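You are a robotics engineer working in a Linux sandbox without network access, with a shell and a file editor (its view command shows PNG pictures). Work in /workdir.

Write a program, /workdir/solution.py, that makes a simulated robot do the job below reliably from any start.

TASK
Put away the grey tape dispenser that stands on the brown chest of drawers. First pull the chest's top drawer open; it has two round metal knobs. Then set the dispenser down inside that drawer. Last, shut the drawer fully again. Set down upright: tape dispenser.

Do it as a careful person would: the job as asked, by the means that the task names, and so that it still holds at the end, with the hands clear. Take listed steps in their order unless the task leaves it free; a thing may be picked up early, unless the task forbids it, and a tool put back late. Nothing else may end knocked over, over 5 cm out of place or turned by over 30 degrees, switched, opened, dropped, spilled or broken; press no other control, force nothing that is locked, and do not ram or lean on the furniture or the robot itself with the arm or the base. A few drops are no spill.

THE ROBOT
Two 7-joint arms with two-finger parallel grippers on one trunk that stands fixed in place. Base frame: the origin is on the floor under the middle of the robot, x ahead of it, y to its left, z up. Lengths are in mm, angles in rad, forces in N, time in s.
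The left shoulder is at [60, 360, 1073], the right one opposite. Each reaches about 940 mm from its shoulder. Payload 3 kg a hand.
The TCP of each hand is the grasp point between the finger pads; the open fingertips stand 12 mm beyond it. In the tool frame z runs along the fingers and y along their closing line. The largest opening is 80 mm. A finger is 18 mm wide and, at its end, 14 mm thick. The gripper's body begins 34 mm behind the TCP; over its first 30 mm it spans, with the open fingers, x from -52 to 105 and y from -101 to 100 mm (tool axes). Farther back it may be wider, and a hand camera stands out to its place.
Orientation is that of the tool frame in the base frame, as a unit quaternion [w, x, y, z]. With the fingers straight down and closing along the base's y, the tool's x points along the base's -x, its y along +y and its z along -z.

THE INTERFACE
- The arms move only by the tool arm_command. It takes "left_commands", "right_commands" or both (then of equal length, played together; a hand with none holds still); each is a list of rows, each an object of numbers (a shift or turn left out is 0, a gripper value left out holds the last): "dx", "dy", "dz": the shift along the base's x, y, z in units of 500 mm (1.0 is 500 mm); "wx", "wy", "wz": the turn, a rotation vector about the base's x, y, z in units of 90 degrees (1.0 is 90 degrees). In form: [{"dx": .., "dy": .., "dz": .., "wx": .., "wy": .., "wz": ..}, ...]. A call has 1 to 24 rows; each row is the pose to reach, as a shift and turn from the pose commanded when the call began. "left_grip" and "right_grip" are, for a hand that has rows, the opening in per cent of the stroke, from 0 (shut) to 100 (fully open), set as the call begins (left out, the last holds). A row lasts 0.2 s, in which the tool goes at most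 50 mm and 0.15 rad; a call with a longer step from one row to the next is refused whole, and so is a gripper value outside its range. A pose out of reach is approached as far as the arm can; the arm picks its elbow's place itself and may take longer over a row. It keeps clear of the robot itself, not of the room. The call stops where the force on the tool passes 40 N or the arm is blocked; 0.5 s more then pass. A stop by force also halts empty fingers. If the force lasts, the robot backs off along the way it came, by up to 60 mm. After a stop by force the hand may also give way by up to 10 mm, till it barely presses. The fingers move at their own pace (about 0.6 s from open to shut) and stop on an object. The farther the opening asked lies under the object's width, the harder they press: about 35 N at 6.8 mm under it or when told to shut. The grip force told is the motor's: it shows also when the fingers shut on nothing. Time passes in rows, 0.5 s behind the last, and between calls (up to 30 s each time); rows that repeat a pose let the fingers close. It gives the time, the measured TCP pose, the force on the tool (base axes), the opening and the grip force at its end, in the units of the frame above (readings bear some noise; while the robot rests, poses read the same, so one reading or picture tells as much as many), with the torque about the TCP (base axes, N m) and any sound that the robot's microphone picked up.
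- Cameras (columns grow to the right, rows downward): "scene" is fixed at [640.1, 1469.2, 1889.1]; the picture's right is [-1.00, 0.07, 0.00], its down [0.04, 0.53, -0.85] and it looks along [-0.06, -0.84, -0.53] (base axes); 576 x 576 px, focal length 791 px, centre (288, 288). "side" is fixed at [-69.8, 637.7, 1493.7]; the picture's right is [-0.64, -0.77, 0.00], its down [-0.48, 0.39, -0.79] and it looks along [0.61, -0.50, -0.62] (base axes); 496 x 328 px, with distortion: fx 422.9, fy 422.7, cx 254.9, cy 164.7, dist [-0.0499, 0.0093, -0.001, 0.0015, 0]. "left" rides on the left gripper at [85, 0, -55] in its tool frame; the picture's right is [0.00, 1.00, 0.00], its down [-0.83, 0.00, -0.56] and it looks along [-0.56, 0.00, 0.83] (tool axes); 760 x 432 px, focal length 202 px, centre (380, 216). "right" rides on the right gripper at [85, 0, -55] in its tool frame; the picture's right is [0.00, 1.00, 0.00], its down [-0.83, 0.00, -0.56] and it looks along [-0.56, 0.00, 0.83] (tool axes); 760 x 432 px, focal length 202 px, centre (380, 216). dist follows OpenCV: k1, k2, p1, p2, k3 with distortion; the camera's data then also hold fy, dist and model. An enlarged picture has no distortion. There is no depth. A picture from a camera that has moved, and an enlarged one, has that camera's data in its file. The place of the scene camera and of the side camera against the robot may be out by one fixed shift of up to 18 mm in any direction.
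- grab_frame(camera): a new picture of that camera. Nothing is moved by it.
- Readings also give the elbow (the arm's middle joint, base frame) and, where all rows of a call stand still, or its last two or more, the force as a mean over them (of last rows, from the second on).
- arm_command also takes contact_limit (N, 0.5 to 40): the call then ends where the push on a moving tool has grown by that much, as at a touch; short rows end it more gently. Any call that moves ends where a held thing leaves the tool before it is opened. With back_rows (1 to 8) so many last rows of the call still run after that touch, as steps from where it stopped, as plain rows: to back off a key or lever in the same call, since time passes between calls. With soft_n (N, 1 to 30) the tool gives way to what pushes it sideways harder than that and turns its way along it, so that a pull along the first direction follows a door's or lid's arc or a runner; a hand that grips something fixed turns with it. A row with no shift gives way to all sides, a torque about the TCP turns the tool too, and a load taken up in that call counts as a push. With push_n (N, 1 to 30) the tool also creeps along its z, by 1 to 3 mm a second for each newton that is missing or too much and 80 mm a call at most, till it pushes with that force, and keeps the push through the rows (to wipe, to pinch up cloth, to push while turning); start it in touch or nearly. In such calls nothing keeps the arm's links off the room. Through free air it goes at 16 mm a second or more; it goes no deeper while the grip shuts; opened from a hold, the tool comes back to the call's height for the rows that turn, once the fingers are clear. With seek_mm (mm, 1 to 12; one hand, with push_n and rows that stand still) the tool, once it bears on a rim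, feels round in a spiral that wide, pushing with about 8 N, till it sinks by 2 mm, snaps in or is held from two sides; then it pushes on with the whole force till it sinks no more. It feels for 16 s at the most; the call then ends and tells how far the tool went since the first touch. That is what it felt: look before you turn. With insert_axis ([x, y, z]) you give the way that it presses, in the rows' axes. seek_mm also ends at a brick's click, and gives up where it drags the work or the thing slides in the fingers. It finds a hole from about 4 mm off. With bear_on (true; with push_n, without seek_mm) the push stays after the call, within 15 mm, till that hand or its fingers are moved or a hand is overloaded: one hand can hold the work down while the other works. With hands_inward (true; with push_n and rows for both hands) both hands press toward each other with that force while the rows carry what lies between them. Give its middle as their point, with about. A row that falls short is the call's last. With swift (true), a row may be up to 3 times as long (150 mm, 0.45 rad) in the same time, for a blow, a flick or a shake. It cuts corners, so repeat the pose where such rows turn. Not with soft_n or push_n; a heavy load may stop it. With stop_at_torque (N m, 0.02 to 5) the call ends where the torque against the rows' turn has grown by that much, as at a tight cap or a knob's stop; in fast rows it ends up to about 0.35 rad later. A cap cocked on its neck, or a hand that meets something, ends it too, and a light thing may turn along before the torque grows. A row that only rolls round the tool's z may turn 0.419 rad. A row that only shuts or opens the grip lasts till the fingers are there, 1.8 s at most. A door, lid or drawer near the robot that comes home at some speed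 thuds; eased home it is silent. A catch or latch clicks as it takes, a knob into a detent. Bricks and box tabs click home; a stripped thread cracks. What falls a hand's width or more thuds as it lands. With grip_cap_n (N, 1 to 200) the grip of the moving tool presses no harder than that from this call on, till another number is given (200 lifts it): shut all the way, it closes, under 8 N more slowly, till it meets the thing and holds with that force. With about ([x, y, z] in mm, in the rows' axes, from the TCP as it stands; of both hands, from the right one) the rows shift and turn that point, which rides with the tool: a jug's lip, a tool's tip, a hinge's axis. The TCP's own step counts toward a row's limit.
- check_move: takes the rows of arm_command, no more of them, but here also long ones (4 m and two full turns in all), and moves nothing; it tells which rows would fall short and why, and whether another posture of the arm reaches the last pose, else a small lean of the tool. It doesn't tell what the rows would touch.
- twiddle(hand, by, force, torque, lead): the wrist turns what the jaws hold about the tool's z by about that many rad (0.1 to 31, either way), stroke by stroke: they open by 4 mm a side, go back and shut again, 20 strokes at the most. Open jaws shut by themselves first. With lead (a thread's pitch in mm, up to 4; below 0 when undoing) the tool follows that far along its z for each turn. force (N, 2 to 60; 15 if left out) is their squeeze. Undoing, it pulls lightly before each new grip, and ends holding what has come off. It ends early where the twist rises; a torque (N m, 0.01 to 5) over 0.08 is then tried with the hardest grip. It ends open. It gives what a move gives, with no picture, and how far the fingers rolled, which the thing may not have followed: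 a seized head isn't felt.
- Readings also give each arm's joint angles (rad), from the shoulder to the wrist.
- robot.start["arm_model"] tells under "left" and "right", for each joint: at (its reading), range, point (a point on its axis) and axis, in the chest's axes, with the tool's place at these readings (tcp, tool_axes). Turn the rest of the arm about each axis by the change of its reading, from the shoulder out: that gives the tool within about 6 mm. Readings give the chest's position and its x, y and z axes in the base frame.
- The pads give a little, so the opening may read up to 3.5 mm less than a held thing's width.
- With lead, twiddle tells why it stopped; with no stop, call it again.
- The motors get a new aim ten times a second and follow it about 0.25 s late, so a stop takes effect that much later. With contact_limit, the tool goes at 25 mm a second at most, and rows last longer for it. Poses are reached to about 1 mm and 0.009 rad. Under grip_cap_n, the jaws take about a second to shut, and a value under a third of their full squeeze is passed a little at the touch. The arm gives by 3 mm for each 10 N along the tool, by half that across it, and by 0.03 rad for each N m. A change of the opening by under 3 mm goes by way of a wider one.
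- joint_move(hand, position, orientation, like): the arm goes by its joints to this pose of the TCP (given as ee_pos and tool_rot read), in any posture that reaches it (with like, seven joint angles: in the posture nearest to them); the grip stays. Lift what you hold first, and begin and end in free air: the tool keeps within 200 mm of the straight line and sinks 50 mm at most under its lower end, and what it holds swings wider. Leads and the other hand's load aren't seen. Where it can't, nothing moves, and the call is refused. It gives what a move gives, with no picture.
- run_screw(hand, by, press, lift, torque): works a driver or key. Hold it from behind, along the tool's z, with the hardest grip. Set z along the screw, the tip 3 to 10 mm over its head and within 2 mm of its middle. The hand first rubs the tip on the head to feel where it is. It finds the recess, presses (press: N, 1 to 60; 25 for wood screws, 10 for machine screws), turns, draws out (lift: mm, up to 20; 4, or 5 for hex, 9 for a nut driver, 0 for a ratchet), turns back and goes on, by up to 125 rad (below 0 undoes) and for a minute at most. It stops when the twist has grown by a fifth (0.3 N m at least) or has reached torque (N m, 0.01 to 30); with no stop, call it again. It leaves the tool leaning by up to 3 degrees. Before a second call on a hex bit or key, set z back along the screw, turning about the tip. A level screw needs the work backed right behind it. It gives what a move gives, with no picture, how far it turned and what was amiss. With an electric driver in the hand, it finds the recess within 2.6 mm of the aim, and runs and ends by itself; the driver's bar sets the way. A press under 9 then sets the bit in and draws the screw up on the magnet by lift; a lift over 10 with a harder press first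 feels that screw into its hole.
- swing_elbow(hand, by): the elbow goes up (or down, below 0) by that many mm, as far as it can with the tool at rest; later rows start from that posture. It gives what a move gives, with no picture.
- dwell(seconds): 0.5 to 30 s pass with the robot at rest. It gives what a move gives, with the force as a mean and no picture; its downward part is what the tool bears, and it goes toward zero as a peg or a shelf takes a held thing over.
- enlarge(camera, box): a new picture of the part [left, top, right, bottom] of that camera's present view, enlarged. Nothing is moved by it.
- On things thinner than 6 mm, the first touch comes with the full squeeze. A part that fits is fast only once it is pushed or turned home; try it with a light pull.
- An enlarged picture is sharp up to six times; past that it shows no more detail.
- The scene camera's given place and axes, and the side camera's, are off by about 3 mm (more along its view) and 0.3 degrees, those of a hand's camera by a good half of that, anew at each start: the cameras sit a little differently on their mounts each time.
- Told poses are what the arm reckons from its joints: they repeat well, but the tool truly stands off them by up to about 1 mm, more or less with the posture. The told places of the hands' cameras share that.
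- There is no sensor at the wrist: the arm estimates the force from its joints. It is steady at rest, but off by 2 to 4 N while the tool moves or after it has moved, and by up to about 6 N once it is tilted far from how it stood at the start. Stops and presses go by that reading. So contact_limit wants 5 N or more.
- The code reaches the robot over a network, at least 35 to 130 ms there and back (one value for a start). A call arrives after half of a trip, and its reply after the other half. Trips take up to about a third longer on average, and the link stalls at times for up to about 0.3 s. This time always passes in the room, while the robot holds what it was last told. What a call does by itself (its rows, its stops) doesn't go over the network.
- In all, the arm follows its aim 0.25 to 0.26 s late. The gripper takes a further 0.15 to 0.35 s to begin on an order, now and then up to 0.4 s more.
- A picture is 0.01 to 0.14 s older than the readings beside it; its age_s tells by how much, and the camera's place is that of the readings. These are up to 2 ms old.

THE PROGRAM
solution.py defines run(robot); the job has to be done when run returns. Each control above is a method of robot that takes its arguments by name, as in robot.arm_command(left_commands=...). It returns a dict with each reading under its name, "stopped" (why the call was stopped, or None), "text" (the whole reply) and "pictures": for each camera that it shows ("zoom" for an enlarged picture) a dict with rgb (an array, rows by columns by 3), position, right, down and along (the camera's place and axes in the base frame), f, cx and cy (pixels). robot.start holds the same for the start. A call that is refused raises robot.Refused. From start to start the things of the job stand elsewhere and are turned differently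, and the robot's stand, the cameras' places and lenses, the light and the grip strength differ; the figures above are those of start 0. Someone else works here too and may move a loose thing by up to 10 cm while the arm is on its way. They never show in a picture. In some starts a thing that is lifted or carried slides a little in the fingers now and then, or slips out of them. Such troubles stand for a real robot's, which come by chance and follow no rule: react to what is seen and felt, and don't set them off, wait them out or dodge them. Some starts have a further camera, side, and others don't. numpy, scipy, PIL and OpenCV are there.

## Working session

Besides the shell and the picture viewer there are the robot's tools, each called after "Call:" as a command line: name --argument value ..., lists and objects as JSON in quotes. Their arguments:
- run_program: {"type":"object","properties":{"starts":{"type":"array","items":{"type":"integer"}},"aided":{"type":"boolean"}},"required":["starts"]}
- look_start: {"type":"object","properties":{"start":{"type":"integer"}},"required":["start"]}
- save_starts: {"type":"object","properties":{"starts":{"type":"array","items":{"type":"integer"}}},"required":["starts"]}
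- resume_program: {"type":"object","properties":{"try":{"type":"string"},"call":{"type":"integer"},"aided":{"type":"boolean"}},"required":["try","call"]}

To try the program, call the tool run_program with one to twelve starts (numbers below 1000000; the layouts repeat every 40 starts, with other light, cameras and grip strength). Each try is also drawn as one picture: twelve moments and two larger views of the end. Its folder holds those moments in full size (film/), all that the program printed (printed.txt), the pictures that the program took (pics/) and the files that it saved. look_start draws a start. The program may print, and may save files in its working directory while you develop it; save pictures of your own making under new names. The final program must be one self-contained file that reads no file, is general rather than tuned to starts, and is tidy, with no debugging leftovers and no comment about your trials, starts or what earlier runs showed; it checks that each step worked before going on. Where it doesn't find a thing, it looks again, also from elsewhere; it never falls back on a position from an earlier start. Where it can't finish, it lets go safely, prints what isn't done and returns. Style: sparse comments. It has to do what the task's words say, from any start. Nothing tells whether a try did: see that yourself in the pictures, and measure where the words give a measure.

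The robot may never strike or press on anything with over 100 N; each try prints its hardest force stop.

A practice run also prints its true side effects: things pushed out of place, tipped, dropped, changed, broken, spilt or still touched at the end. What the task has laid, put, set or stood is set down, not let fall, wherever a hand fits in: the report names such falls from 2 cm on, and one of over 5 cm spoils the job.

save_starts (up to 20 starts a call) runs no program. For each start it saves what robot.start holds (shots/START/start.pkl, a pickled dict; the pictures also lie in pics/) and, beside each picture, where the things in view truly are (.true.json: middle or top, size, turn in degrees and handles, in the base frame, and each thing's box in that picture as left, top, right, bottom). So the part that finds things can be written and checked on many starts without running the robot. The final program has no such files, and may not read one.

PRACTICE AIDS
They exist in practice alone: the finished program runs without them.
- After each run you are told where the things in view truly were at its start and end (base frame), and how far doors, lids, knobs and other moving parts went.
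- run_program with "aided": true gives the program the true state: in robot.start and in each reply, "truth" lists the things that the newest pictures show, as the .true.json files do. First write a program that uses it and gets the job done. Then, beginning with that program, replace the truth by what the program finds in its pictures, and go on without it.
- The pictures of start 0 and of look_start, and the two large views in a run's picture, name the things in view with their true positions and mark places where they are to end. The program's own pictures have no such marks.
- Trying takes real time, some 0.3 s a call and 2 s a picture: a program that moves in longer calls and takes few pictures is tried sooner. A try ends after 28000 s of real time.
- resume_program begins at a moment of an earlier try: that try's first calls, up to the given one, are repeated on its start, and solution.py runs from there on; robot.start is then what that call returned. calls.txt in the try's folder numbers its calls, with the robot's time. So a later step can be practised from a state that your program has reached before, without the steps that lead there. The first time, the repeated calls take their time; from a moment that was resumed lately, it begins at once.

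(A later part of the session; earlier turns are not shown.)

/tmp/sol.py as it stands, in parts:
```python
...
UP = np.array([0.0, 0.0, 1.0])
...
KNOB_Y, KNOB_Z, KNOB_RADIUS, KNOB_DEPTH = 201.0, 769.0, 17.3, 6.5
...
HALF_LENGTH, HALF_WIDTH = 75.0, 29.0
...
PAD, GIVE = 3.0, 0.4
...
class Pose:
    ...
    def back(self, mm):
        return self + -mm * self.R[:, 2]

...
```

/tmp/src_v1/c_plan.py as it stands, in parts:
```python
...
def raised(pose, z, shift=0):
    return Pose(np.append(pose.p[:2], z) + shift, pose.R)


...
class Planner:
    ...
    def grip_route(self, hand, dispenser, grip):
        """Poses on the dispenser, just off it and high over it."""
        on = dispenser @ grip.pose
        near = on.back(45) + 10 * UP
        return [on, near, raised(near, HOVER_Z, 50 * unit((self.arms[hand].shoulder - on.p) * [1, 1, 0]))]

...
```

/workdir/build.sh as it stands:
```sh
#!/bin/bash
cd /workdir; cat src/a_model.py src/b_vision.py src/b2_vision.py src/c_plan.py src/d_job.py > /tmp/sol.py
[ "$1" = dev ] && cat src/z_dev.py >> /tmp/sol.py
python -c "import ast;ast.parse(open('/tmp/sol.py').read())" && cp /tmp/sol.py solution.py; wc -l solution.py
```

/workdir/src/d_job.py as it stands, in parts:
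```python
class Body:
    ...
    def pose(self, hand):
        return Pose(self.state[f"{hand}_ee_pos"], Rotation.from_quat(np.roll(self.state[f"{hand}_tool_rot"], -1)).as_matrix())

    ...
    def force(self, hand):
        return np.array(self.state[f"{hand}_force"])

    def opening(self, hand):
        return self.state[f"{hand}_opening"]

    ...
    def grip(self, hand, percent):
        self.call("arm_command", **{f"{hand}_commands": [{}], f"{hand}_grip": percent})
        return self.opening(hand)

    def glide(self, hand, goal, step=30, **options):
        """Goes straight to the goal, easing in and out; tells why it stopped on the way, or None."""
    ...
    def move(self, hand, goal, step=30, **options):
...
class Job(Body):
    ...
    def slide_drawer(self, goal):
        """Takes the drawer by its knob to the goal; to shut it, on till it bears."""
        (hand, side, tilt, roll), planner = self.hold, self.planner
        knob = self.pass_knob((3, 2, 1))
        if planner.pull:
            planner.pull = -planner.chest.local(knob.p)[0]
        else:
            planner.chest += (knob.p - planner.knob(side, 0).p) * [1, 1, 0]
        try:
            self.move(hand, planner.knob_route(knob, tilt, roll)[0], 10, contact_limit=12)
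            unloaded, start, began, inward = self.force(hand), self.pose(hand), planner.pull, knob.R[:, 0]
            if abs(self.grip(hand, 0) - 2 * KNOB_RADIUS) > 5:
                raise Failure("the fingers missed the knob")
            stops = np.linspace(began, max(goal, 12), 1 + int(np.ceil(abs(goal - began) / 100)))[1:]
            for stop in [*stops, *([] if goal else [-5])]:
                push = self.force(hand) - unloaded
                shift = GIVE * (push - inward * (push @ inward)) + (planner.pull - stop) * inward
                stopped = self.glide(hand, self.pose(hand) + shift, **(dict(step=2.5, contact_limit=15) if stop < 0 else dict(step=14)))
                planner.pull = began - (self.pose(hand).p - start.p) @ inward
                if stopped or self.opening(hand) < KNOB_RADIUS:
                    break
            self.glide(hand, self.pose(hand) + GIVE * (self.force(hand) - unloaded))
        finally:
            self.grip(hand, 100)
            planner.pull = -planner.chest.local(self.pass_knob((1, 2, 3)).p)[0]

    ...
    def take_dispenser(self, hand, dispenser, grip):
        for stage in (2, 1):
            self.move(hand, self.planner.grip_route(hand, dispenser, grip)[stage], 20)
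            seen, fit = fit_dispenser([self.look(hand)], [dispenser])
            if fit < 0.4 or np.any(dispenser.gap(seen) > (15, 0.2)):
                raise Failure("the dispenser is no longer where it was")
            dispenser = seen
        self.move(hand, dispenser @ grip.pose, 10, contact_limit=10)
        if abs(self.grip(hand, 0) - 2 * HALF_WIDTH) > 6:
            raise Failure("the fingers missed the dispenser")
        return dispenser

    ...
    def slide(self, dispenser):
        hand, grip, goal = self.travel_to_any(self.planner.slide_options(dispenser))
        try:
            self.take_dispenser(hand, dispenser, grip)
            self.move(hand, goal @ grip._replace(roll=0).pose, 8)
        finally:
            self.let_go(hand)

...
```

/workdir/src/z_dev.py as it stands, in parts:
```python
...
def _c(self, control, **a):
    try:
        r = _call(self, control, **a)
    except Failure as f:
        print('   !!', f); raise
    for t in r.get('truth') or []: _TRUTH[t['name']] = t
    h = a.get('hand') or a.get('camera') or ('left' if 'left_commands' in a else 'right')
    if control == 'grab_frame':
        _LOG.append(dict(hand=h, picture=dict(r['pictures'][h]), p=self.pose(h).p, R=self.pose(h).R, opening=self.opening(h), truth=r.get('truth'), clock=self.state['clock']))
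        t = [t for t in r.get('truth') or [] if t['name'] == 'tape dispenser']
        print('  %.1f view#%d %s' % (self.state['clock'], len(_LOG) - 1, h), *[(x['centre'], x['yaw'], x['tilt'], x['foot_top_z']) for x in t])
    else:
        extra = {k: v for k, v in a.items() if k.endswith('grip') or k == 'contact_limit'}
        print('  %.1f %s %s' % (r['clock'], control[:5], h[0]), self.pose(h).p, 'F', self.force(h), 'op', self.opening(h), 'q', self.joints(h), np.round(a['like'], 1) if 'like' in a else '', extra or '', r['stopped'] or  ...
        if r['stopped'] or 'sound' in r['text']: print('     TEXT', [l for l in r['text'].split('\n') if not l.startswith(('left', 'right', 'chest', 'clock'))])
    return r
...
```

View /workdir/pics/ov.png

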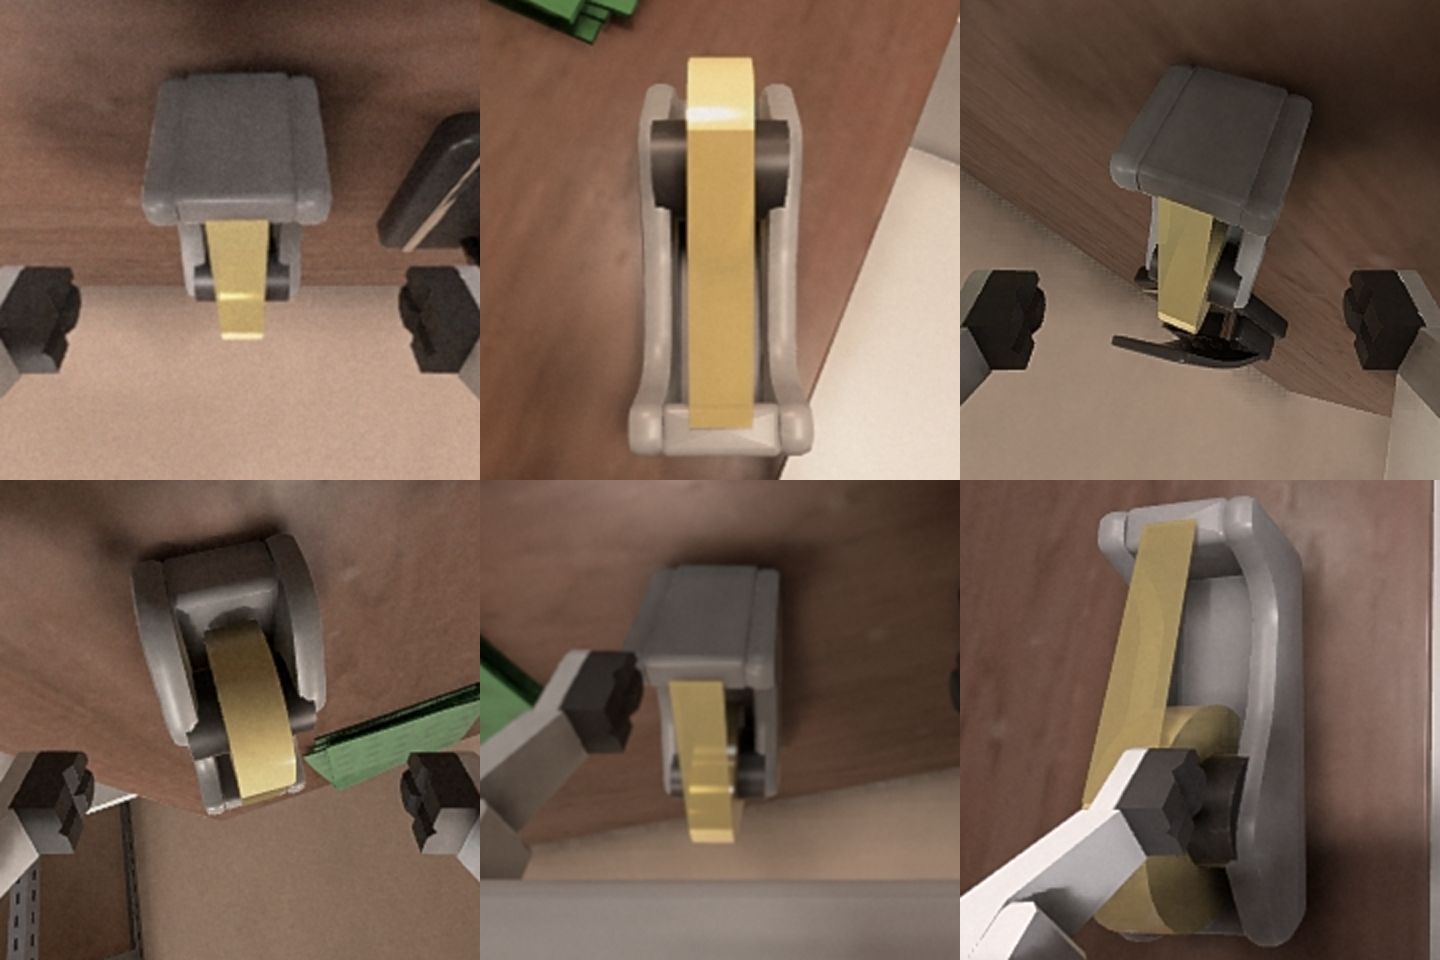

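```bash
cd /workdir && python - <<'EOF'
p='src/d_job.py'; s=open(p).read()
a=s.index("            stops = np.linspace(began"); b=s.index("            self.glide(hand, self.pose(hand) + GIVE")
s=s[:a]+'''            stops = np.linspace(began, max(goal, 6), 1 + int(np.ceil(abs(goal - began) / 100)))[1:]
            for stop in [*stops, *([] if goal else [None] * 12)]:
                push = self.force(hand) - unloaded
                if stop is None and push @ inward < -22:
                    break
                shift = GIVE * (push - inward * (push @ inward)) + (1.5 if stop is None else planner.pull - stop) * inward
                stopped = self.glide(hand, self.pose(hand) + shift, 14)
                planner.pull = began - (self.pose(hand).p - start.p) @ inward
                if stopped or self.opening(hand) < KNOB_RADIUS:
                    break
'''+s[b:]
s=s.replace('''        if abs(self.grip(hand, 0) - 2 * HALF_WIDTH) > 6:''','''        if not 33 < self.grip(hand, 0) < 68:''')
s=s.replace('''self.move(hand, goal @ grip._replace(roll=0).pose, 8)''','''self.move(hand, raised(goal @ grip._replace(roll=0).pose, self.pose(hand).p[2]), 8)''')
s=s.replace('''            self.move(hand, self.planner.grip_route(hand, dispenser, grip)[stage], 20)''','''            self.move(hand, self.planner.grip_route(hand, dispenser, grip)[stage], 15)''')
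open(p,'w').write(s)
p='src/c_plan.py'; s=open(p).read()
s=s.replace("near = on.back(45) + 10 * UP","near = raised(on.back(45), dispenser.p[2] + 97)")
open(p,'w').write(s)
p='src/z_dev.py'; s=open(p).read()
s=s.replace("'sound' in r['text']","'heard' in r['text']")
open(p,'w').write(s)
EOF
./build.sh dev
```

```text
1098 solution.py
```

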